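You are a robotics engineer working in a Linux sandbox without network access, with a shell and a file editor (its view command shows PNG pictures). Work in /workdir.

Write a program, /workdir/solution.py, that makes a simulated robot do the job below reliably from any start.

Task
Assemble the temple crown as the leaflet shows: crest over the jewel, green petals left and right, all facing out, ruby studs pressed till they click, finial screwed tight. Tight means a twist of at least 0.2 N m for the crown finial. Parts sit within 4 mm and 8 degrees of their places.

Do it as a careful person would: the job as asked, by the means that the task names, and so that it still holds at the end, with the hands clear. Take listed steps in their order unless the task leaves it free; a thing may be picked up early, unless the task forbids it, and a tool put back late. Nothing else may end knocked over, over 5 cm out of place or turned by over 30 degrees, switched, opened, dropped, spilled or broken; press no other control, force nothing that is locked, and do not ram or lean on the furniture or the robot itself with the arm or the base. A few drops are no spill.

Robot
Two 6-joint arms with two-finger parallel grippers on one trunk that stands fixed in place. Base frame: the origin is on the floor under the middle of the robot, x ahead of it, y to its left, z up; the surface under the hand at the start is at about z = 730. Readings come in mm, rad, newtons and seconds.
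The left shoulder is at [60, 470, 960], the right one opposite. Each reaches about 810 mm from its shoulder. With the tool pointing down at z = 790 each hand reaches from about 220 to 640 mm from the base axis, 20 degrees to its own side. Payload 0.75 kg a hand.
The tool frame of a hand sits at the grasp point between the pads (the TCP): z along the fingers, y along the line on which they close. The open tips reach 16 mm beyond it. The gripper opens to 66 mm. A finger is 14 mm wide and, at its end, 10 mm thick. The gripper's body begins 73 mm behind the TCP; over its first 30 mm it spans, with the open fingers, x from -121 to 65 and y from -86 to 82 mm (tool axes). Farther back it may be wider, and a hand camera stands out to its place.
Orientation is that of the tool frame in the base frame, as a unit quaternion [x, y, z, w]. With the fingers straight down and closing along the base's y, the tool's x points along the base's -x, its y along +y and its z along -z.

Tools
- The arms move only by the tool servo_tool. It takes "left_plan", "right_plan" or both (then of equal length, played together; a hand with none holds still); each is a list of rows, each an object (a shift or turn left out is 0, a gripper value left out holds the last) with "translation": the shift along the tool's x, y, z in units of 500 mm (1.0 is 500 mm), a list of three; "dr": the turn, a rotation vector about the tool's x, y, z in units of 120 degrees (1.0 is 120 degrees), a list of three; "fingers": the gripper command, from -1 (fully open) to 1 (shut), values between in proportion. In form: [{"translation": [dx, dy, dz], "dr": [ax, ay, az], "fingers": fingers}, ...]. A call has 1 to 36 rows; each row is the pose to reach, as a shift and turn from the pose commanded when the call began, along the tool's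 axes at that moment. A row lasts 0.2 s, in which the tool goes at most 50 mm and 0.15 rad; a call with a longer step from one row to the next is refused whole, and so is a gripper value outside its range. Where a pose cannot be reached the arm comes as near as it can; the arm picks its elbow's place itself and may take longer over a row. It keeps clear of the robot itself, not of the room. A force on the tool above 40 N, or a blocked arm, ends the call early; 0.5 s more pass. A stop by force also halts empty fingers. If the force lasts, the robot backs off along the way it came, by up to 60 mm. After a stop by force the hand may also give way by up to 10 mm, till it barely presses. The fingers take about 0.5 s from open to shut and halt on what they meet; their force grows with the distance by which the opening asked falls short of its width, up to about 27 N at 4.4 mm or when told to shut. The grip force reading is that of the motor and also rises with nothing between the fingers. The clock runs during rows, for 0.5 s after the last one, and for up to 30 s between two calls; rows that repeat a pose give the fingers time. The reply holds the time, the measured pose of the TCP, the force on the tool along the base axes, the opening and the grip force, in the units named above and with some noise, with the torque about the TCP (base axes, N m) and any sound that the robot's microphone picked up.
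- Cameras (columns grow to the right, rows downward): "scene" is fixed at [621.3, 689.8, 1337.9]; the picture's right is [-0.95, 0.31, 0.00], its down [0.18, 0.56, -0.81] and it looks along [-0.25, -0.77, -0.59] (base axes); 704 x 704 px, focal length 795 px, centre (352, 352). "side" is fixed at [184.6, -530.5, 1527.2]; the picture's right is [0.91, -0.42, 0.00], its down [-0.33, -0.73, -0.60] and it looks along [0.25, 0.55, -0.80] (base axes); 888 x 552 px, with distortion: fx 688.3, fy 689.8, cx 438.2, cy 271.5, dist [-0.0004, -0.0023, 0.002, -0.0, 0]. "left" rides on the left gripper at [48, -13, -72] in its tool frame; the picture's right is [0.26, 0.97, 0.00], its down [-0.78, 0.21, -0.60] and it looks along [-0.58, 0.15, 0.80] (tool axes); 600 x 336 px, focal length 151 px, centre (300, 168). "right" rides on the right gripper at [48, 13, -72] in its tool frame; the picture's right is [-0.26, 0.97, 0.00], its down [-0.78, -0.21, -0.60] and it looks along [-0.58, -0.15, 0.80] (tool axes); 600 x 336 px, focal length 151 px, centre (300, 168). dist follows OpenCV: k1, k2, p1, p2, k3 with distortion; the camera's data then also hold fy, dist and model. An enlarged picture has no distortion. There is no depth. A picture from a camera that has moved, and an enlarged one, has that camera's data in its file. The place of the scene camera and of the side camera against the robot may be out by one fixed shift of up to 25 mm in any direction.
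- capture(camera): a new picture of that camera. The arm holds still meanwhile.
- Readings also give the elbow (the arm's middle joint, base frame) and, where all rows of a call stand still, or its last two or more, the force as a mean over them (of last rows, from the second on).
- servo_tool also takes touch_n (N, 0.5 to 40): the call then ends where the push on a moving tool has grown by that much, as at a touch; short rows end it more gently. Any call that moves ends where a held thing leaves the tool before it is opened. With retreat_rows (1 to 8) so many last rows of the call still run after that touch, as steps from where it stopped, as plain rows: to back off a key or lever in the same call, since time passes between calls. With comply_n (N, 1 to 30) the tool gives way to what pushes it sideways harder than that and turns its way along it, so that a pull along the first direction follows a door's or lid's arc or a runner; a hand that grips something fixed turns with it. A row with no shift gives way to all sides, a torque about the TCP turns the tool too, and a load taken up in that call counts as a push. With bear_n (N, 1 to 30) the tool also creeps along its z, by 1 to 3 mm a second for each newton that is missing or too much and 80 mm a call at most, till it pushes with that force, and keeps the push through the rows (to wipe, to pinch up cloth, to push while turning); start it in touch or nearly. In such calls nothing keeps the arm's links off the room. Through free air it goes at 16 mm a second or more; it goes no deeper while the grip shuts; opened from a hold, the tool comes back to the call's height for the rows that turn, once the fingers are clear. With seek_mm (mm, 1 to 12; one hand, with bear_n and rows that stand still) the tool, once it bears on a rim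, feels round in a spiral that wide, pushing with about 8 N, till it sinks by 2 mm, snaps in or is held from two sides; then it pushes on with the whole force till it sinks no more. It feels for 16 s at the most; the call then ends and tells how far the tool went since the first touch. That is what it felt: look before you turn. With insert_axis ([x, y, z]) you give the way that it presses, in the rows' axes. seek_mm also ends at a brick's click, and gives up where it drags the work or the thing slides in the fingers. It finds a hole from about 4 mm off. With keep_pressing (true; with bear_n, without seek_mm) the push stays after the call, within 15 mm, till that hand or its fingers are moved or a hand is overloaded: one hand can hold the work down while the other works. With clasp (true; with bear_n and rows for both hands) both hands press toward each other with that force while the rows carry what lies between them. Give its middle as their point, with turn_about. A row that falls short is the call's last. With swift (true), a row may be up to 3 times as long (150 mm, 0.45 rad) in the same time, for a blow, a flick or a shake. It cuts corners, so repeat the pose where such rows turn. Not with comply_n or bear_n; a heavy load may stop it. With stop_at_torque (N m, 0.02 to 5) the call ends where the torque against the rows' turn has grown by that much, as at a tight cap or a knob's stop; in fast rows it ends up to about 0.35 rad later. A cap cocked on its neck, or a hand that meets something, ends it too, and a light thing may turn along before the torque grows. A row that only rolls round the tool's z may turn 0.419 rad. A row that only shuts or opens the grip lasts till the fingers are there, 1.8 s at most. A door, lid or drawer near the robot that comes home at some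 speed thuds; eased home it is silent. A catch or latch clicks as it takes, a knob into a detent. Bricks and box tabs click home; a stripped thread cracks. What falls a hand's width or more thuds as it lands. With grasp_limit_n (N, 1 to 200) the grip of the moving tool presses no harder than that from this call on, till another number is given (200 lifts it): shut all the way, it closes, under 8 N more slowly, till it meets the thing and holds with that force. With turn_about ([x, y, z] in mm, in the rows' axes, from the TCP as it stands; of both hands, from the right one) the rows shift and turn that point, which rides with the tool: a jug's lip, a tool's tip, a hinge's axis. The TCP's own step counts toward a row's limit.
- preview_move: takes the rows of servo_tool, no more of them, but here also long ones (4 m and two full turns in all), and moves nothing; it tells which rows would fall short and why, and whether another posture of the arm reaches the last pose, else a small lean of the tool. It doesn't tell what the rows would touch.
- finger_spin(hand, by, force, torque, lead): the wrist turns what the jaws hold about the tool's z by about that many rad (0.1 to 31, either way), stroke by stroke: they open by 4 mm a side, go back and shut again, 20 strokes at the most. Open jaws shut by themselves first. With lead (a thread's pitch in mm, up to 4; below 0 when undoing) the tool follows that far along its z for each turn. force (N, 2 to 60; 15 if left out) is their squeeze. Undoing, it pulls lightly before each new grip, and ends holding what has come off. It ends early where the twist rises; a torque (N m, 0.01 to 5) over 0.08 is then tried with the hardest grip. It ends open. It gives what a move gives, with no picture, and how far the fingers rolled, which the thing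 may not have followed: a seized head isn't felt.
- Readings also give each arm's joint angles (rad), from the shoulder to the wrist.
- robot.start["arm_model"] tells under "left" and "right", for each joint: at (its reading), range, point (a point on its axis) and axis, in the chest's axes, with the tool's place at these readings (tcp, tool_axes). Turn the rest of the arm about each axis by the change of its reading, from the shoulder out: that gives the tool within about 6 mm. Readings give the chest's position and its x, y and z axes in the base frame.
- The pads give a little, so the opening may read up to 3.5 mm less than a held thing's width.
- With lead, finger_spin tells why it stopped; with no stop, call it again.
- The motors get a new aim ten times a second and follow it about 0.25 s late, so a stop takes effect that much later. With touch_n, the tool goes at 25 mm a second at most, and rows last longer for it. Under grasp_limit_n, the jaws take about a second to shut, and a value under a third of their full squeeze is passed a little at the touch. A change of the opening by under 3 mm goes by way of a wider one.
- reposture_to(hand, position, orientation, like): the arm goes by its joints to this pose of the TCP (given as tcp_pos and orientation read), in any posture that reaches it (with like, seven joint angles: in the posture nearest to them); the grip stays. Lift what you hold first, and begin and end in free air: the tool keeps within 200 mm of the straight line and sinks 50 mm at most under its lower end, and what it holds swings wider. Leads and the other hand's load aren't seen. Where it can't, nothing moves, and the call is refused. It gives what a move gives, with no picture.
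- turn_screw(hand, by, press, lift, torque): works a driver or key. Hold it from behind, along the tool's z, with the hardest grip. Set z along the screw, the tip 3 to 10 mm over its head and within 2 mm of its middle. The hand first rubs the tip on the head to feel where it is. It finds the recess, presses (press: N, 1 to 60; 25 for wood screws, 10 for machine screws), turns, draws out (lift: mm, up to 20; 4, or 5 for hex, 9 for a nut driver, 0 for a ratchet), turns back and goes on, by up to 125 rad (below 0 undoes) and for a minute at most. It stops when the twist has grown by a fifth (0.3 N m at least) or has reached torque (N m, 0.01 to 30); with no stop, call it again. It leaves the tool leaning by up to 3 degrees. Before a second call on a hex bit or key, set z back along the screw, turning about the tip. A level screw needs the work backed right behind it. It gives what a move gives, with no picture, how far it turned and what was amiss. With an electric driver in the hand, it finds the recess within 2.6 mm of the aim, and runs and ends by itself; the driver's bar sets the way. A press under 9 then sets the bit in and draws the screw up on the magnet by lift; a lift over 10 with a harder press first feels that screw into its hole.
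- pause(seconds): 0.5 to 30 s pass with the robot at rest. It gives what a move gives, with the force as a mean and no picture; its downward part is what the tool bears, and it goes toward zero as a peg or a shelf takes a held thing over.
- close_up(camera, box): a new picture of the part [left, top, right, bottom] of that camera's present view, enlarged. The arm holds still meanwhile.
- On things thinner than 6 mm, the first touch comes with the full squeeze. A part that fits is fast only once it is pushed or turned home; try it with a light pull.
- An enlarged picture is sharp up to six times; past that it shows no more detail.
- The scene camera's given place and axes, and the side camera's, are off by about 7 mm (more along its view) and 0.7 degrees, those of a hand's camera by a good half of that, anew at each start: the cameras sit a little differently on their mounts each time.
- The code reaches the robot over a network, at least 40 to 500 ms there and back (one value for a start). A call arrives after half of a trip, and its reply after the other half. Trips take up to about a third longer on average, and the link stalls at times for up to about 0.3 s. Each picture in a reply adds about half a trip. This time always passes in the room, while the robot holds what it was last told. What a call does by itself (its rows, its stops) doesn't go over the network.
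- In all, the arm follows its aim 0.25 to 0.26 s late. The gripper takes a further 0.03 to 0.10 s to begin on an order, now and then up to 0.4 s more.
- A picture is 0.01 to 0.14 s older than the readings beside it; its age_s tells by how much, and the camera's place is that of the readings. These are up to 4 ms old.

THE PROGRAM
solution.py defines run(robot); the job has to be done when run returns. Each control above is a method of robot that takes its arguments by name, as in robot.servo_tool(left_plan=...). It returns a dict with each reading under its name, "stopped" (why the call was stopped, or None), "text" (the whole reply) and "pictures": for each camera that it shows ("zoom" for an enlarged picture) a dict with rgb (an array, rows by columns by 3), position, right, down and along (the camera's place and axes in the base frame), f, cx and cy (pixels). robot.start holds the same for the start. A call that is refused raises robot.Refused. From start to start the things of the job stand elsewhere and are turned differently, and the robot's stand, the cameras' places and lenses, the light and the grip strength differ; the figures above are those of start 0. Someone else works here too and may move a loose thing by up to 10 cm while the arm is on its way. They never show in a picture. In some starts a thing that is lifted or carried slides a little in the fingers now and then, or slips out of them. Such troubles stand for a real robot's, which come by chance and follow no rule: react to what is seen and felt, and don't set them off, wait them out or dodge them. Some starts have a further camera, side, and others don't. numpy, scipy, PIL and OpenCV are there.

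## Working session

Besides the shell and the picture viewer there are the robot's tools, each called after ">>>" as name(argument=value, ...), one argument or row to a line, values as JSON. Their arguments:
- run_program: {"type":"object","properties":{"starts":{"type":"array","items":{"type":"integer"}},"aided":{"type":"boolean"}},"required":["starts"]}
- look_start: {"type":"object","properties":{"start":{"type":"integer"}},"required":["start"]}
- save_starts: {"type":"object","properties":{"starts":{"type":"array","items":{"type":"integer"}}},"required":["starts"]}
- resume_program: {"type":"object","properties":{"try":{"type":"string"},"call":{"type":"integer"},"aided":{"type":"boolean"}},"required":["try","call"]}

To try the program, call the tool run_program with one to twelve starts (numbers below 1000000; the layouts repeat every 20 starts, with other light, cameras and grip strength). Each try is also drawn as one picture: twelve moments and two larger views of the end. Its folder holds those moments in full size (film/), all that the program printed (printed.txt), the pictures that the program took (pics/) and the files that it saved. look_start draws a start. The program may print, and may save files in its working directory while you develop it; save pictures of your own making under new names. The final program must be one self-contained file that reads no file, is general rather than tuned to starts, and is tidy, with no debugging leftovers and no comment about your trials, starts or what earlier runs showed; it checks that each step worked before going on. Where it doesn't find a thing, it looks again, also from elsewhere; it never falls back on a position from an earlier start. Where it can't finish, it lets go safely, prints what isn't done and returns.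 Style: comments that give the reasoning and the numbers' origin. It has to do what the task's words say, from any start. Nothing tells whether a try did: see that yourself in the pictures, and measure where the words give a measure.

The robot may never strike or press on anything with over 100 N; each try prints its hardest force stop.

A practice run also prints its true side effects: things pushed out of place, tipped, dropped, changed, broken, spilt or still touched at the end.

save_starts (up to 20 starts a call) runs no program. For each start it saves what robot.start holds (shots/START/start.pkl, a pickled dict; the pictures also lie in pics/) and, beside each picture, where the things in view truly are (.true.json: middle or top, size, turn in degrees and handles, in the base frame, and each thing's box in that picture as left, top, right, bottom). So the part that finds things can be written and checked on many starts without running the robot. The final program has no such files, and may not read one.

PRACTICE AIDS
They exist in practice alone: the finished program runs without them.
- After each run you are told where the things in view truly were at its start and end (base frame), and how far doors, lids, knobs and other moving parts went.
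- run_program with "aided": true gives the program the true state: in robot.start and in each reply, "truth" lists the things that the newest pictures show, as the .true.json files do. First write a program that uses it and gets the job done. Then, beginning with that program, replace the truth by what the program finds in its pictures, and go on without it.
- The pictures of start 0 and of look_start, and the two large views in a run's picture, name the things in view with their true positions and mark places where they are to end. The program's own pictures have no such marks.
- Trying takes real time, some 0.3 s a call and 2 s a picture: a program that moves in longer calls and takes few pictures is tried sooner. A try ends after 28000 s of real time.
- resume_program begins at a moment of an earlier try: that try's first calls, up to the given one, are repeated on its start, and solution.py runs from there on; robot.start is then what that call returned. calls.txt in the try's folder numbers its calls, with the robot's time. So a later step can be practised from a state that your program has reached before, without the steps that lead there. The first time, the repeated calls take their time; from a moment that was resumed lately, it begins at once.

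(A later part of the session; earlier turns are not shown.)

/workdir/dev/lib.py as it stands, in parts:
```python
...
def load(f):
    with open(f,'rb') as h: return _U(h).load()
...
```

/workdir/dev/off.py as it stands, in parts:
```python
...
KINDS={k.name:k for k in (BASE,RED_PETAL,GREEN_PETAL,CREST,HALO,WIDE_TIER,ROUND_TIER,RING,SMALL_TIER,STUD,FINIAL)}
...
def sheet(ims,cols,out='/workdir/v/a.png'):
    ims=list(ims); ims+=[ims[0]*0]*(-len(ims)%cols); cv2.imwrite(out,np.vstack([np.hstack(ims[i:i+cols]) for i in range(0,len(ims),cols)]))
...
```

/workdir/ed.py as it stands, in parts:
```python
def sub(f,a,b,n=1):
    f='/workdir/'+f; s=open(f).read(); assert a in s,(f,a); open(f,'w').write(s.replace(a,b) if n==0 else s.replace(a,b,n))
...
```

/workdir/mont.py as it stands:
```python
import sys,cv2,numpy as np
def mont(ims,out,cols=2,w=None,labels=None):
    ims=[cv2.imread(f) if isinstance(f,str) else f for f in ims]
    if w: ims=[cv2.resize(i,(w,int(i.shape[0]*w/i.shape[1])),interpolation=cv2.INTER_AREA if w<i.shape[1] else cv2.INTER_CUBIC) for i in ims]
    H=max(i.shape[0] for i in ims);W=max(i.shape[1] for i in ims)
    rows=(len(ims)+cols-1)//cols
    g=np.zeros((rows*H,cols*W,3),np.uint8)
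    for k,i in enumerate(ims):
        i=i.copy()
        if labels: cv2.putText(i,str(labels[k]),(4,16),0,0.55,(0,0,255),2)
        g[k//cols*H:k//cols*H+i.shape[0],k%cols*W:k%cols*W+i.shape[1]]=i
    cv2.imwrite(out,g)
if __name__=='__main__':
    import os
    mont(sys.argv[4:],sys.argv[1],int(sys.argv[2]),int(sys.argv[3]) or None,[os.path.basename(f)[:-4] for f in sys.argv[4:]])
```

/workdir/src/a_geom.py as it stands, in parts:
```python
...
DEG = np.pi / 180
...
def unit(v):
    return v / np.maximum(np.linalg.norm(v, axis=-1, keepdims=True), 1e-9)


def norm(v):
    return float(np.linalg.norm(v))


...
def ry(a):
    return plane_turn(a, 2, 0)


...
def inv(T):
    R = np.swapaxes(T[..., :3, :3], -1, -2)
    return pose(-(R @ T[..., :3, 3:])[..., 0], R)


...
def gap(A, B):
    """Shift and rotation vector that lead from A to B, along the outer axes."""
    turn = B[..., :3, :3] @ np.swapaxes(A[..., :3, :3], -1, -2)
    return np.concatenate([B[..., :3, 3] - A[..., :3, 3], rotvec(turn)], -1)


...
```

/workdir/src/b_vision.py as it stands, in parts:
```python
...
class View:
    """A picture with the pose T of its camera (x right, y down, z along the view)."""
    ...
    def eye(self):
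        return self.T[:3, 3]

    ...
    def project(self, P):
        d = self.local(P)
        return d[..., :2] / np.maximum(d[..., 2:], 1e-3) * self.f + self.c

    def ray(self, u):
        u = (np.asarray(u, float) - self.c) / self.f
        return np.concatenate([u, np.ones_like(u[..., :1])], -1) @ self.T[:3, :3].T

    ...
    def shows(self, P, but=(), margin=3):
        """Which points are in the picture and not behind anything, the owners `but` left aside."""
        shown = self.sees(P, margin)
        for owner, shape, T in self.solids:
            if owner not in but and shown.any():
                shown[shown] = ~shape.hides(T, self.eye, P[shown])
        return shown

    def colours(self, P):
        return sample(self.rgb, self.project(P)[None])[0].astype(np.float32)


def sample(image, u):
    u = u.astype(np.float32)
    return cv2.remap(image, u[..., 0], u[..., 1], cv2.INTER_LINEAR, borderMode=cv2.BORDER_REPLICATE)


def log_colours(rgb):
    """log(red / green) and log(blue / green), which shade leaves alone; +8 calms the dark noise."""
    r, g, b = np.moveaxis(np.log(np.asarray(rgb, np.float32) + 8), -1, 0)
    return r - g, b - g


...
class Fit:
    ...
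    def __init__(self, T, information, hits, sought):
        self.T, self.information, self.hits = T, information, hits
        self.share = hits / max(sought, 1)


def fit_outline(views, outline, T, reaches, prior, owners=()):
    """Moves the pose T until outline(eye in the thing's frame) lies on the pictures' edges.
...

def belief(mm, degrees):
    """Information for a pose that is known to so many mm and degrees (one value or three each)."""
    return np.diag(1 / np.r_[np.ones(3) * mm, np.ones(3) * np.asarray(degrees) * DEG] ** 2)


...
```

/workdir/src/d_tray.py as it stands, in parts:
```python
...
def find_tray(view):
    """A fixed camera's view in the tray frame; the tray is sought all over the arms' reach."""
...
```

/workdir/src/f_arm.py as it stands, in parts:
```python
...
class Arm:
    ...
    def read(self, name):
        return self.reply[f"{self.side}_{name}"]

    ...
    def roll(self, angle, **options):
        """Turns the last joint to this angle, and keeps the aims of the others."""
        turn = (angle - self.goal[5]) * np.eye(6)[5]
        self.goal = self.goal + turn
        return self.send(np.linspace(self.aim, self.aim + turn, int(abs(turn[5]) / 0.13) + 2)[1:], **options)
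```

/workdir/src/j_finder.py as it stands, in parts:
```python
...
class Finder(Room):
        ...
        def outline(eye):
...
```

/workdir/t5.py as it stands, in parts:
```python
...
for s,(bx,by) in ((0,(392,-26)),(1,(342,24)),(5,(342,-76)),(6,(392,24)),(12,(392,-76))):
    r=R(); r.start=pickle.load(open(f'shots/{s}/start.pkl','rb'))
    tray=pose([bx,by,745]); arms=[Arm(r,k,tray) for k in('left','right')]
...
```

```bash
cd /workdir; cat dev/lib.py dev/hooks.py dev/x8.py dev/x9.py dev/off.py dev/mock.py dev/mk.sh dev/sh.sh summ.py
```

```text
import time, pickle, os, sys, types
np.set_printoptions(precision=1, suppress=True, linewidth=200)
LOG=open('log.txt','w')
class Proxy:
    def __init__(s,robot,n=0): s._r=robot; s.n=n; s.start=robot.start; s.Refused=robot.Refused; s.last=robot.start; s.clock=0
    def __getattr__(s,k):
        f=getattr(s._r,k)
        def g(**a):
            r=f(**a); s.n+=1; s.last=r
            if 'clock' in r: s.clock=r['clock']
            extra=[l for l in r['text'].split('\n') if l and not l.startswith(('clock','left_','right_','chest')) and 'joints allow' not in l and 'stops so far' not in l] if k not in('close_up','capture') else []
            if r.get('stopped') or extra: P('   !!',k,r.get('stopped'),extra)
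            return r
        return g
ROBOT=None
def P(*a): print(f'[{ROBOT.n} {ROBOT.clock:.0f}]' if ROBOT else '',*a,file=LOG,flush=True)
class _P(pickle.Pickler):
    def persistent_id(s,o):
        if isinstance(o,Proxy): return ('robot',)
        if isinstance(o,Kind):
            for k,v in globals().items():
                if v is o and k.isupper(): return ('global',k)
        if isinstance(o,(type,types.FunctionType)) and globals().get(o.__name__) is o: return ('global',o.__name__)
class _U(pickle.Unpickler):
    def persistent_load(s,i): return ROBOT if i[0]=='robot' else globals()[i[1]]
def dump(o,f):
    with open(f,'wb') as h: _P(h).dump(o)
def load(f):
    with open(f,'rb') as h: return _U(h).load()
def checkpoint(o,name=''):
    dump(o,f'ck_{ROBOT.n}.pkl'); P('checkpoint',ROBOT.n,name)
def guarded(f):
    def run(robot):
        import traceback
        try: f(robot)
        except Exception: P('CRASH',traceback.format_exc())
    return run
def begin(robot):
    global ROBOT
    ROBOT=Proxy(robot); return ROBOT
def resumed(run,n):
    ROBOT.n=n; return load(f'/workdir/runs/{run}/ck_{n}.pkl')
def save(v,name): cv2.imwrite(name+'.png',v.rgb[...,::-1]); dump(v,name+'.pkl')
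def truth(name,near=None):
    r=[t for t in ROBOT.last.get('truth',[]) if name in t['name']]
    return [(t['name'],t['centre'],t['yaw'],t['tilt']) for t in r]
def quick_calibrate(A,O,n_views=4):
    sg=-1 if A.side=='right' else 1
    rng=np.random.default_rng(0)
    O.swing([np.array([sg*0.3,-0.3,1.8,0,1.5,0])])
    for n in range(n_views):
        while True:
            tg=np.array([60,-130,20.]) if (sg<0 and n%2) else np.array([30,0,30.])
            d=tg-A.root[:3,3];az=np.arctan2(d[1],d[0])
            R=rz(az+rng.uniform(-50,50)*DEG)@ry(-rng.uniform(0,40)*DEG)@rz(rng.uniform(-130,130)*DEG*min(n,1))@np.diag([-1.,1,-1])
            cam=pose(R=R)@A.lens
            T=pose(tg-cam[:3,2]*rng.uniform(250,330)-cam[:3,3],R)
            q=A.joints_for(T)
            if slack(q)>0.1 and A.tool_at(np.linspace(A.q,q,20))[:,2,3].min()>min(215,A.tool[2,3]-3):break
        A.swing([q])
        v=A.picture()
        k=np.arange(-12,12.1,2)*DEG if n<1 else np.arange(-6,6.1,2)*DEG if n<3 else np.zeros(1)
        cams=np.array([turned(v.T,np.array(w),A.tool[:3,3]) for w in itertools.product(k,k,k)])
        v2,f=search_tray(v,cams,True)
        z=A.picture(tg,2.5); z=z.at(v2.T@inv(v.T)@z.T)
        f=fit_outline([v2,z],lambda e:tray_outline(e,True),np.eye(4),[4,3,2,2],belief(30,10))
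        A.learn(z.at(inv(f.T)@z.T),f.information)
def relook(A,at=None,zoom=1.5,bare=True):
    v=A.picture(at,zoom); v2,f=fit_tray(v,[5,3,2,2],bare,belief(5,2)); g=gap(A.tool,v2.T@inv(A.lens)); A.learn(v2,f.information); P('relook',f.hits,round(f.share,2),g[:3],g[3:]/DEG); return v2
def state(A,t,T=None):
    P(t,'tcp',A.tool[:3,3],'miss',A.miss(T) if T is not None else '','w',A.width,'grip',A.read('finger_force'),'F',A.read('wrist_force'),'M',A.read('moment'))
def setup(robot):
    fixed,fit=find_tray(View(robot.start['pictures']['scene']))
    tray=fixed.told@inv(fixed.T)
    tray=pose([tray[0,3],tray[1,3],745])
    arms={s:Arm(robot,s,tray) for s in ('left','right')}
    quick_calibrate(arms['left'],arms['right'],5); quick_calibrate(arms['right'],arms['left'],5)
    return fixed,arms['left'],arms['right']
def fixed_zoom(fixed,at,zoom=6,cam='scene'):
    half=fixed.size/zoom/2; m=np.clip(fixed.project(at),half,fixed.size-half)
    return View(ROBOT.close_up(camera=cam,box=np.r_[m-half,m+half].tolist())['pictures']['zoom'],fixed.T)
def leaf_grasp(side,lean,h):
    R=leaning(side*np.pi/2,lean*DEG)
    return pose(h*Z-R[:,2]*13,R)
def wrap_log(cls,name,after):
    f=getattr(cls,name)
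    def g(s,*a,**k):
        ctx=after(s,a,None,True); r=f(s,*a,**k); after(s,a,r,ctx); return r
    setattr(cls,name,g)
def _measure(s,a,r,ctx):
    if ctx is True: return a[0][0].T.copy()
    g=gap(ctx,r.T); P('  fit',a[0][0].kind.name,len(a[1]),'v',r.hits,round(r.share,2),g[:3],g[3:]/DEG)
wrap_log(Finder,'measure',_measure)
def _settle(s,a,r,ctx):
    pt=a[3] if len(a)>3 else TIP
    if ctx is True: return (ROBOT.n,s.miss(a[0],pt))
    if a[2]<2: P('  descend',ctx[1],'->',s.miss(a[0],pt),'in',ROBOT.n-ctx[0],'turn',gap(a[0],s.tool)[3:]/DEG)
wrap_log(Arm,'descend',_settle)
def _sink(s,a,r,ctx):
    if ctx is True: return ROBOT.n
    P('  sink to',a[3],r,a[0].miss(a[1],a[2]),'in',ROBOT.n-ctx,'F',a[0].read('wrist_force'))
wrap_log(Handler,'sink',_sink)
def _grip(s,a,r,ctx):
    if ctx is True: return s.tool
    P('  grip',a[0],'w',s.width,'f',s.read('finger_force'),'moved',gap(ctx,s.tool)[:3])
wrap_log(Arm,'grip',_grip)
def note(s,views,thing):
    for i,v in enumerate(views):
        v=copy.copy(v); v.things=[(t.kind.name,t.T) for t in [thing]+s.crown()]; v.solids=[(o.kind.name if isinstance(o,Thing) else getattr(o,'side',o),None,T) for o,sh,T in v.solids]; dump(v,f'p{ROBOT.n:04d}_{i}_{thing.kind.name.replace(" ","")}.pkl')
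Finder.note=note
def mark(s,what,arm,seat,tip,x): P('  ',what,x,arm.miss(seat,tip),'F',arm.read('wrist_force'),'w',arm.width)
Finder.mark=mark
def chosen(s,b):
    t,A,g=b[1],b[2],b[3]; G=t.kind.grips[g]; e=b[5]
    P('==',t.kind.name,t.T[:3,3],'->',e.T[:3,3] if isinstance(e,Place) else ('offer',e,A.tool_at(e)[:3,3]),A.side[0].upper(),round(b[0],1),'lean',round(np.arctan2(-G[2,0],-G[2,2])/DEG))
Finder.chosen=chosen
TRACE=[]
_send=Arm.send
def send(s,aims,**o):
    q0=s.q.copy(); a0=s.aim.copy(); r=_send(s,aims,**o)
    TRACE.append(dict(n=ROBOT.n,t=ROBOT.clock,side=s.side,a0=a0,q0=q0,aims=np.array(aims),q=s.q.copy(),goal=s.goal.copy(),F=np.array(s.read('wrist_force')),M=np.array(s.read('moment')),w=s.width,ok=r,by=[sys._getframe(k).f_code.co_name for k in (1,2,3)]))
    with open('trace.pkl','ab') as h: pickle.dump(TRACE.pop(),h)
    return r
Arm.send=send
FIN={0:None,19:(207,221),1:(191,104),14:(142,85)}
def populate(J):
    J.things+=[Thing(k,p) for k,p in zip([RED_PETAL,RED_PETAL,GREEN_PETAL,RED_PETAL,RED_PETAL,GREEN_PETAL],PETAL_RACKS)]
    J.things+=[Thing(CREST,CREST_RACK),Thing(HALO,HALO_STAND)]+[Thing(STUD,p) for p in STUD_RACKS]
def carry(J,kind,place):
    A,t=J.fetch([t for t in J.things if t.kind is kind and not t.rides_on(J.base)],place); A.heard.clear(); J.put(A,t,place)
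    try: J.confirm(A,t)
    except Trouble as e: P('TROUBLE',e); t.lost=False
    P('  truth',[(x['centre'],x['yaw'],x['tilt']) for x in ROBOT.last.get('truth',[]) if kind.name in x['name'] and norm(x['centre']-J.o-t.middle)<20],'model',t.middle+J.o,'base',J.base.T[:2,3],rotvec(J.base.T[:3,:3])[2]/DEG,A.heard)
    checkpoint(J); return t
def finial(J):
    place=Place(J.base,pose(164*Z),7,3*DEG)
    A,t=J.fetch([t for t in J.things if t.kind is FINIAL],place); checkpoint(J,'finial held')
    pl=J.line_up(A,t,place); seat,tip=pl.T@inv(t.place.seat),t.place.seat[:3,3]
    A.descend(seat,8.8,0.6,tip); J.sink(A,seat,tip,0,2.5); checkpoint(J,'finial on')
    for k in range(5):
        A.take(ROBOT.finger_spin(hand=A.side,by=12.6,lead=1,force=15,torque=0.3)); A.resume()
        P('spin',A.miss(seat,tip),A.width,A.read('wrist_force'),A.read('moment')); P(A.reply['text'][:300])
        for i,v in enumerate(J.watchers(pl.T[:3,3]-40*Z,120,[t])): save(v,f'spin{k}_{i}')
        if 'twist' in A.reply['text'] and k>1: break
    t.place=pl; J.withdraw(A); checkpoint(J,'spun')
@guarded
def run(robot):
    robot=begin(robot); start=int(os.getcwd().split('start')[-1])
    tr={t['name']:t for t in robot.start['truth']}; o=np.array(tr['gold crest']['centre'])-[100,-160,46]
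    J=Carrier(robot); populate(J); J.o=o
    for k in (WIDE_TIER,ROUND_TIER,RING,SMALL_TIER):
        x=tr[k.name]; R=rz((x['yaw']+30)*DEG)@rx(np.pi*(x['tilt']>150)); J.things.append(Thing(k,Place(None,pose(np.array(x['centre'])-o-R@k.shape.middle,R))))
    xy=FIN[start%20] or J.cameras['scene'].on_level([221,508],7)[:2]
    J.things.append(Thing(FINIAL,Place(None,pose([*xy,0]))))
    J.calibrate(); P('origin',o,J.cameras.keys()); checkpoint(J,'calibrated')
    b=J.base
    for k,a in [(CREST,180)]+[(RED_PETAL,a) for a in(45,135,315,225)]+[(GREEN_PETAL,90),(GREEN_PETAL,270)] if start>=40 else []:
        carry(J,k,Place(b,slot(a),15))
    w=carry(J,WIDE_TIER,Place(b,pose(36*Z),135))
    for p in STUD_HOLES[:6 if start>=40 else 1]: carry(J,STUD,Place(w,pose(p),7))
    for k,z in((ROUND_TIER,92),(RING,124),(SMALL_TIER,137)): carry(J,k,Place(b,pose(z*Z),171-z))
    finial(J)
    carry(J,HALO,Place(b,slot(0),15))
    for A in J.arms: J.park(A)
    checkpoint(J)
@guarded
def run(robot):
    robot=begin(robot); J=resumed('016_start1',280); A=J.arms[0]; t=J.held_by(A)[0]
    pl=Place(J.base,pose(164*Z),7); tip=t.place.seat[:3,3]
    def st(w):
        P(w,'q6 %.2f'%A.q[5],'lead %.0f'%((A.aim-A.q)[5]*1e3),'tip',apply(A.tool,tip)-pl.T[:3,3],'w',A.width,'F',A.read('wrist_force'),'M',A.read('moment'))
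    def look():
        vs=J.watchers(pl.T[:3,3]-70*Z,130,[t]); 
        try: J.measure_crown(vs)
        except Trouble as e: P(e)
        vs=J.watchers(pl.T[:3,3]+10*Z,50,[t])
        f=J.measure([t],vs,belief([1,1,4],1),(10,8,5,3,2),start=pl.T@pose(4*Z)); P('  finial z',f.T[2,3],'base',J.base.T[:2,3],rotvec(J.base.T[:3,:3])[2]/DEG)
        for i,v in enumerate(vs): save(v,f's{ROBOT.n}_{i}')
    st('start'); A.bear(3,tip); st('bear')
    done=False
    for stroke in range(10):
        for a in (-0.8,0.8,2.5):
            ok=A.roll(a,stop_at_torque=0.15); st('roll')
            if not ok: done=True; break
        if done: break
        A.relax(); A.grip(36); st('open'); look()
        A.roll(-2.5); st('back'); A.grip(0); st('shut'); A.bear(2,tip)
    look(); checkpoint(J,'stopped')
    for k in range(12):
        A.roll(A.goal[5]+0.03); st('tighten')
    look(); A.relax(); A.grip(36); look()
# offline environment: all sources + dev lib
import glob,os
os.environ.setdefault('OMP_NUM_THREADS','1')
for _f in sorted(glob.glob('/workdir/src/[a-z]_*.py')): exec(compile(open(_f).read(),_f,'exec'))
exec(open('/workdir/dev/lib.py').read().replace("LOG=open('log.txt','w')","LOG=sys.stdout"))
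sys.path.insert(0,'/workdir')
from mont import mont
def draw(view,E=None,scale=1,col=(0,255,0),img=None,r=1):
    if img is None: img=cv2.resize(view.rgb[...,::-1],None,fx=scale,fy=scale,interpolation=cv2.INTER_CUBIC).copy()
    if E is not None and len(E):
        E=E[view.sees(E[:,:3],-50)]
        for u in (view.project(E[:,:3])+0.5)*scale-0.5: cv2.circle(img,(int(u[0]*8),int(u[1]*8)),int(r*8),col,-1,cv2.LINE_AA,3)
    return img
def ol(shape,T,view): return placed(T,shape.outline(apply(inv(T),view.eye)))
def crop(view,img,P,half,scale=1):
    u=((view.project(P)+.5)*scale).astype(int); im=cv2.copyMakeBorder(img,half,half,half,half,cv2.BORDER_CONSTANT)
    u=np.clip(u,0,np.array(img.shape[1::-1])); return im[u[1]:u[1]+2*half,u[0]:u[0]+2*half]
def rectify(view,P,half=(35,35),k=10,normal=None):
    """picture resampled on the vertical plane through P; grid every 5 mm"""
    n=unit((view.eye-P)*[1,1,0]) if normal is None else normal; e=np.cross(Z,n)
    a,b=np.meshgrid(np.arange(-half[0],half[0],1/k),np.arange(half[1],-half[1],-1/k))
    Q=P+a[...,None]*e+b[...,None]*Z
    im=sample(view.rgb,view.project(Q))[...,::-1].copy()
    for x in range(-half[0]//5*5,half[0],5): cv2.line(im,(int((x+half[0])*k),0),(int((x+half[0])*k),8 if x%10 else 16),(0,255,255))
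    return im
def trace(run):
    out=[]
    with open(f'/workdir/runs/{run}/trace.pkl','rb') as h:
        while True:
            try: out.append(pickle.load(h))
            except EOFError: return out
def plot(series,size=(1700,150),lim=None,labels=()):
    """series: list of panels; each a list of (y array, colour)"""
    ims=[]
    for k,panel in enumerate(series):
        im=np.full((size[1],size[0],3),255,np.uint8); lo=min(np.min(y) for y,c in panel); hi=max(np.max(y) for y,c in panel)
        if lim: lo,hi=lim[k] if isinstance(lim,list) else lim
        f=lambda v:(size[1]-5-(v-lo)/(hi-lo+1e-9)*(size[1]-10))
        for g in range(int(lo//5*5),int(hi)+1,5): cv2.line(im,(0,int(f(g))),(size[0],int(f(g))),(120,)*3 if g==0 else (225,)*3)
        for y,c in panel:
            pts=np.c_[np.linspace(5,size[0]-5,len(y)),f(np.asarray(y))].astype(np.int32); cv2.polylines(im,[pts],False,c,1,cv2.LINE_AA)
            for p in pts: cv2.circle(im,tuple(map(int,p)),2,c,-1)
        cv2.putText(im,f'{labels[k] if labels else k} {lo:.0f}..{hi:.0f}',(5,14),0,0.5,(0,0,0)); cv2.rectangle(im,(0,0),(size[0]-1,size[1]-1),(0,0,0)); ims.append(im)
    cv2.imwrite('/workdir/v/a.png',np.vstack(ims))
KINDS={k.name:k for k in (BASE,RED_PETAL,GREEN_PETAL,CREST,HALO,WIDE_TIER,ROUND_TIER,RING,SMALL_TIER,STUD,FINIAL)}
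def overlay(f,size=450,zoom=1.25,fit=True,all=False,kind=None,prior=None):
    v=load(f) if isinstance(f,str) else f; name,T=v.things[0]; sh=(kind or KINDS[name]).shape; v.solids=[]
    if fit:
        ft=fit_outline([v],sh.outline,T,(8,5,3,2),belief(2,2) if prior is None else prior); T=ft.T
    m=apply(T,sh.middle); k=size/2/(sh.radius*zoom*v.f/norm(m-v.eye))
    img=draw(v,ol(sh,T,v),k,r=1.2)
    if all:
        for n,TT in v.things[1:]: img=draw(v,ol(KINDS[n].shape,TT,v),k,(255,255,0),img,1)
    im=crop(v,img,m,size//2,k).copy(); cv2.putText(im,(os.path.basename(f)[:9] if isinstance(f,str) else '')+(f' {ft.share:.2f}' if fit else ''),(3,14),0,0.5,(0,0,255)); return im
def sheet(ims,cols,out='/workdir/v/a.png'):
    ims=list(ims); ims+=[ims[0]*0]*(-len(ims)%cols); cv2.imwrite(out,np.vstack([np.hstack(ims[i:i+cols]) for i in range(0,len(ims),cols)]))
def refine(make,x0,views,step=0.6,rounds=3,prior=None):
    """coordinate search of shape parameters; views: [(view,T)]"""
    views=[list(v) for v in views]; x=np.array(x0,float)
    def score(x,keep=False):
        sh=make(x); tot=0;n=0
        for p in views:
            v,T=p; f=fit_outline([v],sh.outline,T,(4,3,2) if keep else (2,),belief(2,2) if prior is None else prior)
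            if keep: p[1]=f.T
            E=ol(sh,f.T,v); E=E[v.shows(E[:,:3],['me'])]; u,nn,ok=find_edges(v,E,3); r=((u-v.project(E[:,:3]))*nn).sum(1)
            tot+=(ok*np.exp(-r**2/2/0.8**2)).mean()
        return tot/len(views)
    for r in range(rounds):
        best=score(x,True); best=score(x)
        for i in range(len(x)):
            for s in (1,-1):
                moved=False
                while True:
                    y=x.copy(); y[i]+=s*step; sc=score(y)
                    if sc>best+1e-4: best,x,moved=sc,y,True
                    else: break
                if moved: break
        print(np.round(x,2).tolist(),round(best,3)); step*=0.55
    return x,views
def with_fingers(f):
    v=load(f); fi=[T for o,_,T in v.solids if o in('left','right')]; so=[]
    for side in('left','right'):
        Ts=[T for o,_,T in v.solids if o==side]; so+=[(side,sh,T) for sh,T in zip([FINGERS[1],FINGERS[-1],HAND_BODY,LINK,LINK],Ts)]
    v.solids=so+[(o,KINDS[o].shape,T) for o,_,T in v.solids if o in KINDS and norm(T[:3,3]-v.things[0][1][:3,3])>0.01]
    return v
# kinematic stand-in for the robot, to catch Python errors: python3 dev/mock.py START
import pickle,sys,os,json,glob,numpy as np
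S=int(sys.argv[1]); os.makedirs(f'/tmp/m_start{S}',exist_ok=True); os.chdir(f'/tmp/m_start{S}')
exec(compile(open('/workdir/solution.py').read(),'/workdir/solution.py','exec'))
class Mock:
    class Refused(Exception): pass
    def __init__(s):
        s.start=pickle.load(open(f'/workdir/shots/{S}/start.pkl','rb')); s.r={k:v for k,v in s.start.items() if k!='pictures'}; s.r['text']=''; s.held={}; s.r['left_wrist_force']=s.r['right_wrist_force']=[0,0,0]
        s.start['truth']=[t for f in glob.glob(f'/workdir/shots/{S}/pics/*.true.json') for t in json.load(open(f))['things']]
        s.T={h:pose(s.r[h+'_tcp_pos'],Rotation.from_quat(s.r[h+'_orientation']).as_matrix()) for h in('left','right')}
        s.mount={h:inv(s.T[h])@View(s.start['pictures'][h]).told for h in s.T}; s.cmd=dict(s.T)
    def servo_tool(s,left_plan=None,right_plan=None,**o):
        for h,p in(('left',left_plan),('right',right_plan)):
            if not p: continue
            assert len(p)<=36; last=s.cmd[h]
            for row in p:
                T=s.cmd[h]@pose(np.array(row['translation'])*500,rot(np.array(row['dr'])*120*DEG)); g=gap(last,T); last=T
                assert norm(g[:3])<=50 and norm(g[3:])<=0.15,g
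            s.cmd[h]=last; s.T[h]=T=last.copy(); s.r['clock']+=0.2*len(p)+0.7
            s.r[h+'_tcp_pos']=T[:3,3].tolist(); s.r[h+'_orientation']=Rotation.from_matrix(T[:3,:3]).as_quat().tolist(); s.r[h+'_gripper_width']=max(33*(1-p[-1]['fingers']),s.held.get(h,3))
        return dict(s.r)
    def finger_spin(s,**k): return dict(s.r)
    def reposture_to(s,**k): return dict(s.r)
    def close_up(s,camera,box):
        p=dict(s.start['pictures'][camera]); H,W=p['rgb'].shape[:2]; k=W/(box[2]-box[0])
        M=np.array([[k,0,-box[0]*k],[0,k,-box[1]*k]]); p['rgb']=cv2.warpAffine(p['rgb'],M,(W,H))
        p['f']*=k; p['cx']=(p['cx']-box[0])*k; p['cy']=(p['cy']-box[1])*k
        if camera in s.T:
            C=s.T[camera]@s.mount[camera]; p.update(position=C[:3,3],right=C[:3,0],down=C[:3,1],along=C[:3,2])
        return dict(pictures={'zoom':p},text='',stopped=None)
if len(sys.argv)>2: exec(sys.argv[2])
run(Mock())
#!/bin/bash
# mk.sh START... : mock runs, two at a time
cd /workdir
for s in "$@"; do ( python3 dev/mock.py $s "exec(open('/workdir/dev/patch.py').read())" > /tmp/mock$s.out 2>&1 ) & 
  while [ $(jobs -r | wc -l) -ge 2 ]; do sleep 1; done; done; wait
for s in "$@"; do echo "-- $s"; tail -3 /tmp/mock$s.out; grep -E "==|CRASH|Error|Trouble|TROUBLE|line " /tmp/m_start$s/log.txt | cut -c1-200; done
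show () 
{ 
    awk -v a=$2 -v b=$3 '{split($1,x,"["); n=x[2]+0; if(n>=a&&n<=b) print}' runs/$1/log.txt | cut -c1-170
}
import sys,re
for r in sys.argv[1:]:
    print('---',r); cur=None
    for l in open(f'/workdir/runs/{r}/log.txt'):
        if '==' in l:
            if cur: print(cur)
            cur=re.sub(r'\s+',' ',l.strip().replace('== ','')); 
        elif cur:
            if 'nudge' in l: cur+=' N'
            elif 'sink to' in l and 'to -1' not in l: cur+=' +' if 'True' in l else ' -'
            elif '!!' in l: cur+=' CLICK' if 'click' in l else ' STOP' if 'stopped' in l else ' !'+l[l.index('['   ,5):][:60].strip()
            elif 'press' in l: cur+=' p'
            elif 'fit' in l and float(l.split(' v ')[1].split()[1])<0.45: cur+=' lowfit('+l.split('fit')[1].split()[0]+')'
            elif 'Trouble' in l or 'Error' in l: cur+=' '+l.strip()[:90]
    print(cur)
```

```bash
cd /workdir; rm -f v/a.png; cat > t20.py <<'E'
exec(open('/workdir/dev/off.py').read())
ims=[]
for s in (1,2,5,7,14,16,8,10,17):
    st=pickle.load(open(f'shots/{s}/start.pkl','rb')); v,f=find_tray(View(st['pictures']['scene']))
    a,b=np.meshgrid(np.arange(520,-200,-1.2),np.arange(300,-180,-1.2))
    Q=np.dstack([b,a,0*a]); im=sample(v.rgb,v.project(Q))[...,::-1].copy(); cv2.putText(im,f'{s} {v.eye.round()} side={"side" in st["pictures"]}',(3,14),0,0.5,(0,0,255)); ims.append(im)
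sheet(ims,3)
E
python3 t20.py
```

```text
(no output)
```

View /workdir/v/a.png

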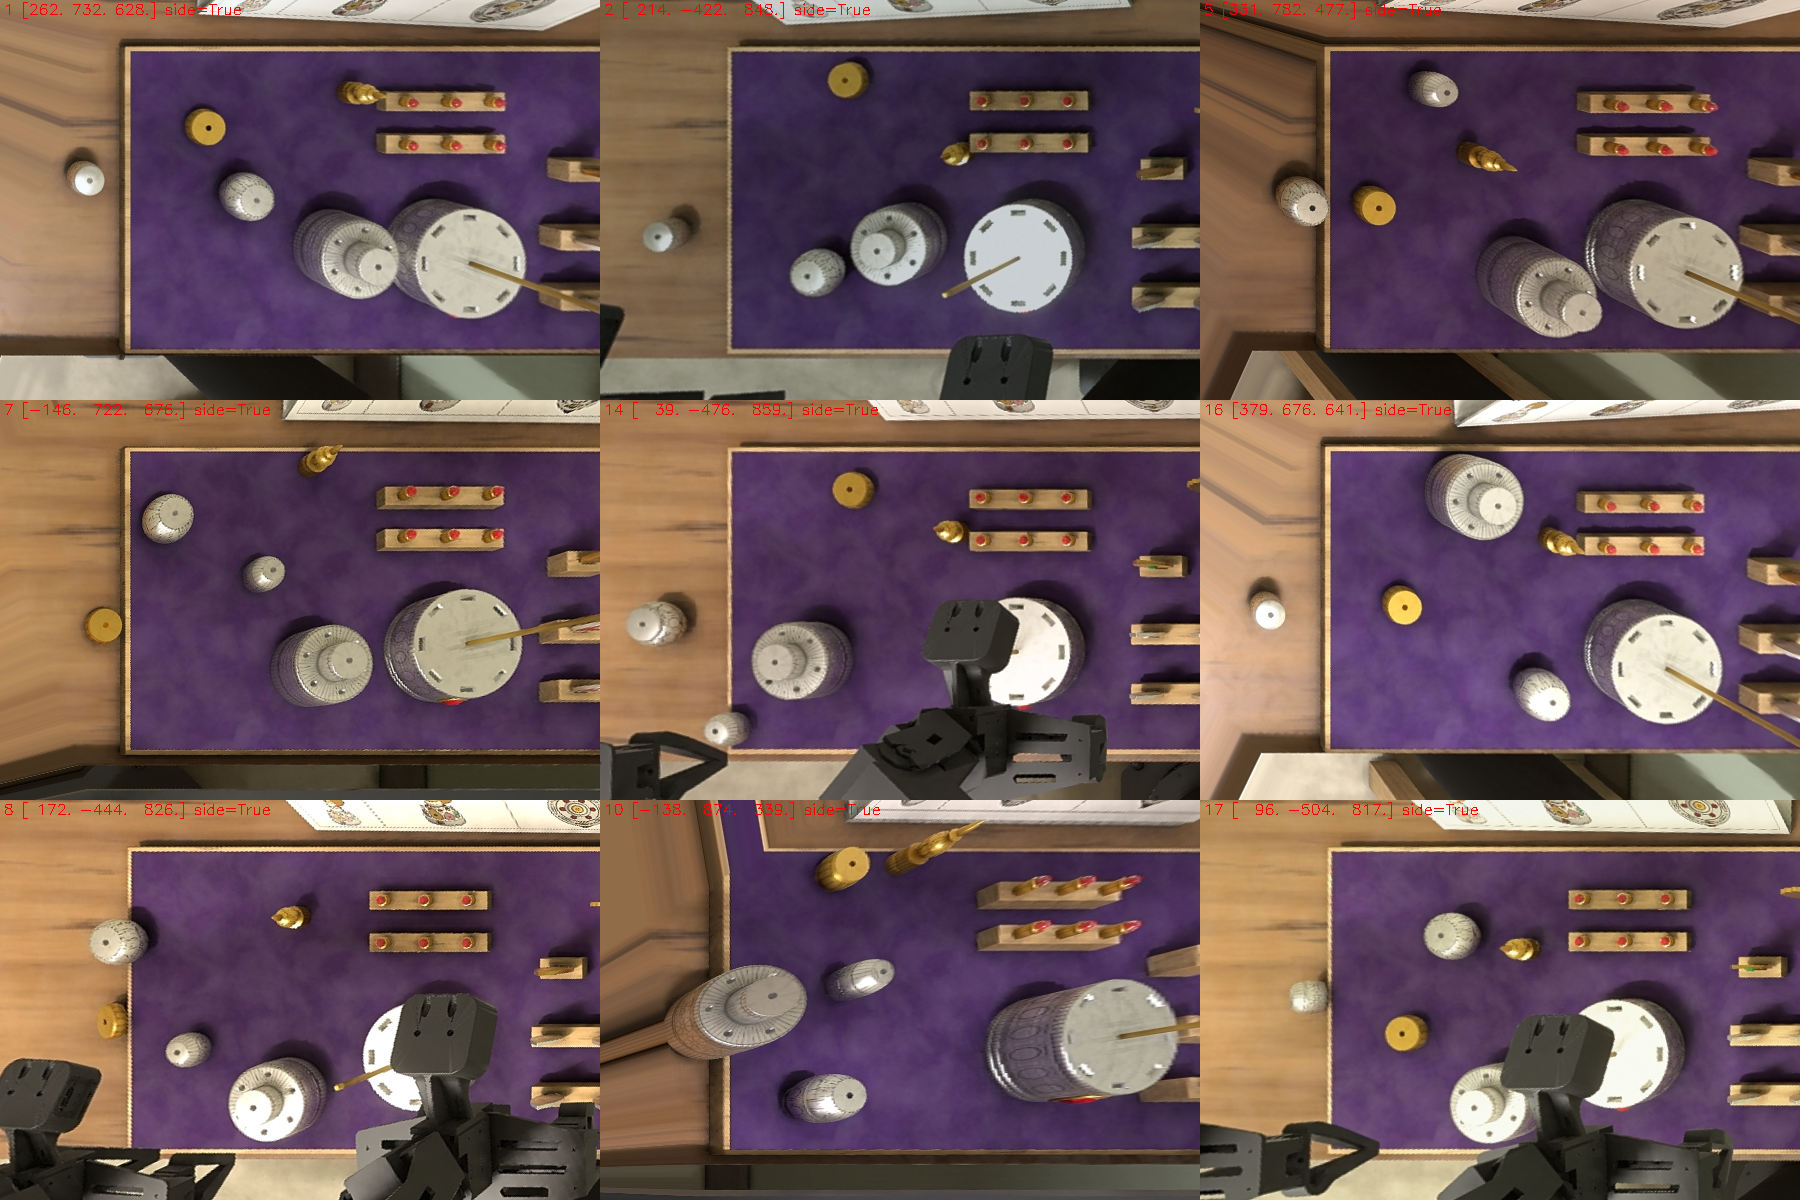

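```bash
cd /workdir; cp -r src src_ctx6; cat ed.py; python3 - <<'E'
from ed import *
sub('src/b_vision.py','''        self.T, self.information, self.hits = T, information, hits
        self.share''','''        self.T, self.information, self.hits, self.sought = T, information, hits, sought
        self.share''')
sub('src/b_vision.py','''    def colours(self, P):
        return sample(self.rgb, self.project(P)[None])[0].astype(np.float32)
''','''    def tints(self, P):
        """The log colours at a grid of points."""
        return np.stack(log_colours(sample(self.rgb, self.project(P))), -1)
''')
s=open('src/b_vision.py').read()
s=s.replace('''def belief(mm, degrees):''','''class Edges:
    """The edges in some views of the region about a point, for trying many poses that lie `step` mm apart."""

    def __init__(self, views, at, step, owners=()):
        self.views, self.step, self.owners, self.fields = views, step, owners, []
        for view in views:
            distance = norm(at - view.eye)
            scale = min(1.0, 2 * distance / (step * view.f))  # a step comes to two pixels
            image = cv2.resize(view.rgb, None, fx=scale, fy=scale, interpolation=cv2.INTER_AREA).astype(np.float32)
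            gx, gy = (cv2.Sobel(image, -1, i, 1 - i) / 8 for i in (1, 0))
            # Doubling an edge's angle makes it the same whichever side is the lighter one.
            field = np.dstack([(gx * gx - gy * gy).mean(-1), 2 * (gx * gy).mean(-1)])
            field /= (gx * gx + gy * gy).mean(-1, keepdims=True) + 9
            pixels = (np.dstack(np.mgrid[:len(image), :image.shape[1]][::-1]) + 0.5) / scale - 0.5
            shown = view.shows(view.eye + distance * unit(view.ray(pixels)).reshape(-1, 3), owners, 1 / scale)
            field = np.dstack([cv2.GaussianBlur(field, (0, 0), 0.8), np.ones(image.shape[:2])])
            self.fields.append((scale, (field * shown.reshape(*image.shape[:2], 1)).astype(np.float32)))

    def scores(self, outline, poses):
        """How well the outline runs along edges at each pose: 0 by chance, about 0.5 where it is."""
        total = np.zeros((len(poses), 2))
        for view, (scale, field) in zip(self.views, self.fields):
            eyes = inv(poses)[:, :3] @ np.r_[view.eye, 1]
            # Poses that are seen from nearly the same side share one outline.
            groups = np.unique((unit(eyes) / 0.15).round(), axis=0, return_inverse=True)[1].ravel()
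            for these in (np.flatnonzero(groups == group) for group in range(groups.max() + 1)):
                E = outline(eyes[these].mean(0))
                E = E[::len(E) // 90 + 1]
                R, p = np.swapaxes(poses[these, :3, :3], 1, 2), poses[these, None, :3, 3]
                u = view.project(E[:, :3] @ R + p)
                x, y = np.moveaxis(unit(view.project((E[:, :3] + 0.05 * E[:, 3:6]) @ R + p) - u), -1, 0)
                c, s, shown = np.moveaxis(sample(field, (u + 0.5) * scale - 0.5), -1, 0)
                total[these] += np.c_[((y * y - x * x) * c - 2 * x * y * s).sum(1), shown.sum(1)]
        return total[:, 0] / (total[:, 1] + 20)  # a few points that agree prove little

    def locate(self, outline, poses, prior, tries=3, handicap=0.0):
        """The best fit from the most promising of these poses; prior(T) gives the information for each."""
        scores, fits = self.scores(outline, poses) - handicap, []
        for _ in range(tries):
            T = poses[scores.argmax()]
            fits.append(fit_outline(self.views, outline, T, (10, 7, 5, 3, 2), prior(T), self.owners))
            apart = gap(T, poses)
            scores[np.linalg.norm(apart * [1, 1, 1, 20, 20, 20], axis=1) < 1.5 * self.step] = -np.inf
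        return max(fits, key=lambda fit: fit.hits / (fit.sought + 20))


def belief(mm, degrees):''')
open('src/b_vision.py','w').write(s)
E
grep -n "colours(" src/*.py dev/*.py | head; python3 - <<'E'
exec(open('/workdir/dev/off.py').read())
for k in KINDS.values():
    P_=k.shape.points; c=P_.mean(0); a=np.arange(0,360,2)*DEG
    h=-((P_-c)@np.swapaxes(ry(a),1,2))[...,2].min(1)
    m=[(int(round(a[i]/DEG)),round(h[i],1),round(min(np.roll(h,-i)[:16].max(),np.roll(h,-i)[-15:].max())-h[i],1)) for i in range(len(a)) if h[i]<=np.roll(h,-i)[np.arange(-5,6)].min()]
    print(k.name,len(P_),c,m)
E
```

```text
def sub(f,a,b,n=1):
    f='/workdir/'+f; s=open(f).read(); assert a in s,(f,a); open(f,'w').write(s.replace(a,b) if n==0 else s.replace(a,b,n))
def between(f,a,b,new):
    """replaces from the start of a up to (not including) b; b=None: to the end"""
    f='/workdir/'+f; s=open(f).read(); i=s.index(a); j=len(s) if b is None else s.index(b,i+1); open(f,'w').write(s[:i]+new+s[j:])
src/b_vision.py:56:        return np.stack(log_colours(sample(self.rgb, self.project(P))), -1)
src/b_vision.py:64:def log_colours(rgb):
src/b_vision.py:76:    r, b = log_colours(rgb)
dev/x3.py:17:        r,b=log_colours(fixed.rgb); m=((b<-0.6)&(r>0.15)&(r<0.6)).astype(np.uint8)
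base 2743 [ 0.1 -0.1 26.8] [(0, np.float64(26.8), np.float64(27.4)), (90, np.float64(61.9), np.float64(5.5)), (112, np.float64(60.8), np.float64(4.2)), (248, np.float64(61.1), np.float64(4.2)), (270, np.float64(62.1), np.float64(5.5))]
red petal 633 [-0.1 -0.1 14.7] [(90, np.float64(2.1), np.float64(14.6)), (270, np.float64(1.9), np.float64(14.6))]
green petal 633 [-0.1 -0.1 14.7] [(90, np.float64(2.1), np.float64(14.6)), (270, np.float64(1.9), np.float64(14.6))]
crest 908 [-0.1 -0.1 24.2] [(90, np.float64(2.1), np.float64(19.3)), (270, np.float64(1.9), np.float64(19.4))]
halo 3315 [-0.  0. 81.] [(90, np.float64(2.0), np.float64(29.7)), (270, np.float64(2.0), np.float64(29.7))]
wide tier 1831 [-0.  -0.1 23.1] [(0, np.float64(23.1), np.float64(19.2)), (92, np.float64(45.0), np.float64(0.9)), (142, np.float64(38.3), np.float64(0.3)), (180, np.float64(32.9), np.float64(5.6)), (218, np.float64(38.2), np.float64(0.3)), (268, np.float64(44.9), np.float64(0.9))]
round tier 542 [ 0.   0.  15.8] [(0, np.float64(15.8), np.float64(7.6)), (60, np.float64(24.8), np.float64(0.2)), (92, np.float64(26.9), np.float64(0.1)), (180, np.float64(16.2), np.float64(6.8)), (300, np.float64(24.9), np.float64(0.2))]
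beaded ring 254 [ 0.1 -0.2  6.1] [(0, np.float64(6.1), np.float64(8.8)), (180, np.float64(6.9), np.float64(8.7))]
small tier 350 [ 0.   0.  12.5] [(0, np.float64(12.5), np.float64(7.1)), (130, np.float64(18.5), np.float64(0.3)), (180, np.float64(14.5), np.float64(4.0)), (230, np.float64(18.5), np.float64(0.2))]
ruby stud 244 [-0.  -0.   4.3] [(0, np.float64(11.3), np.float64(0.3)), (90, np.float64(6.5), np.float64(1.3)), (180, np.float64(9.0), np.float64(0.5)), (270, np.float64(6.5), np.float64(1.3))]
finial 442 [-0.  -0.  15.5] [(0, np.float64(15.5), np.float64(4.4)), (100, np.float64(12.4), np.float64(5.2)), (260, np.float64(12.4), np.float64(5.2))]
```

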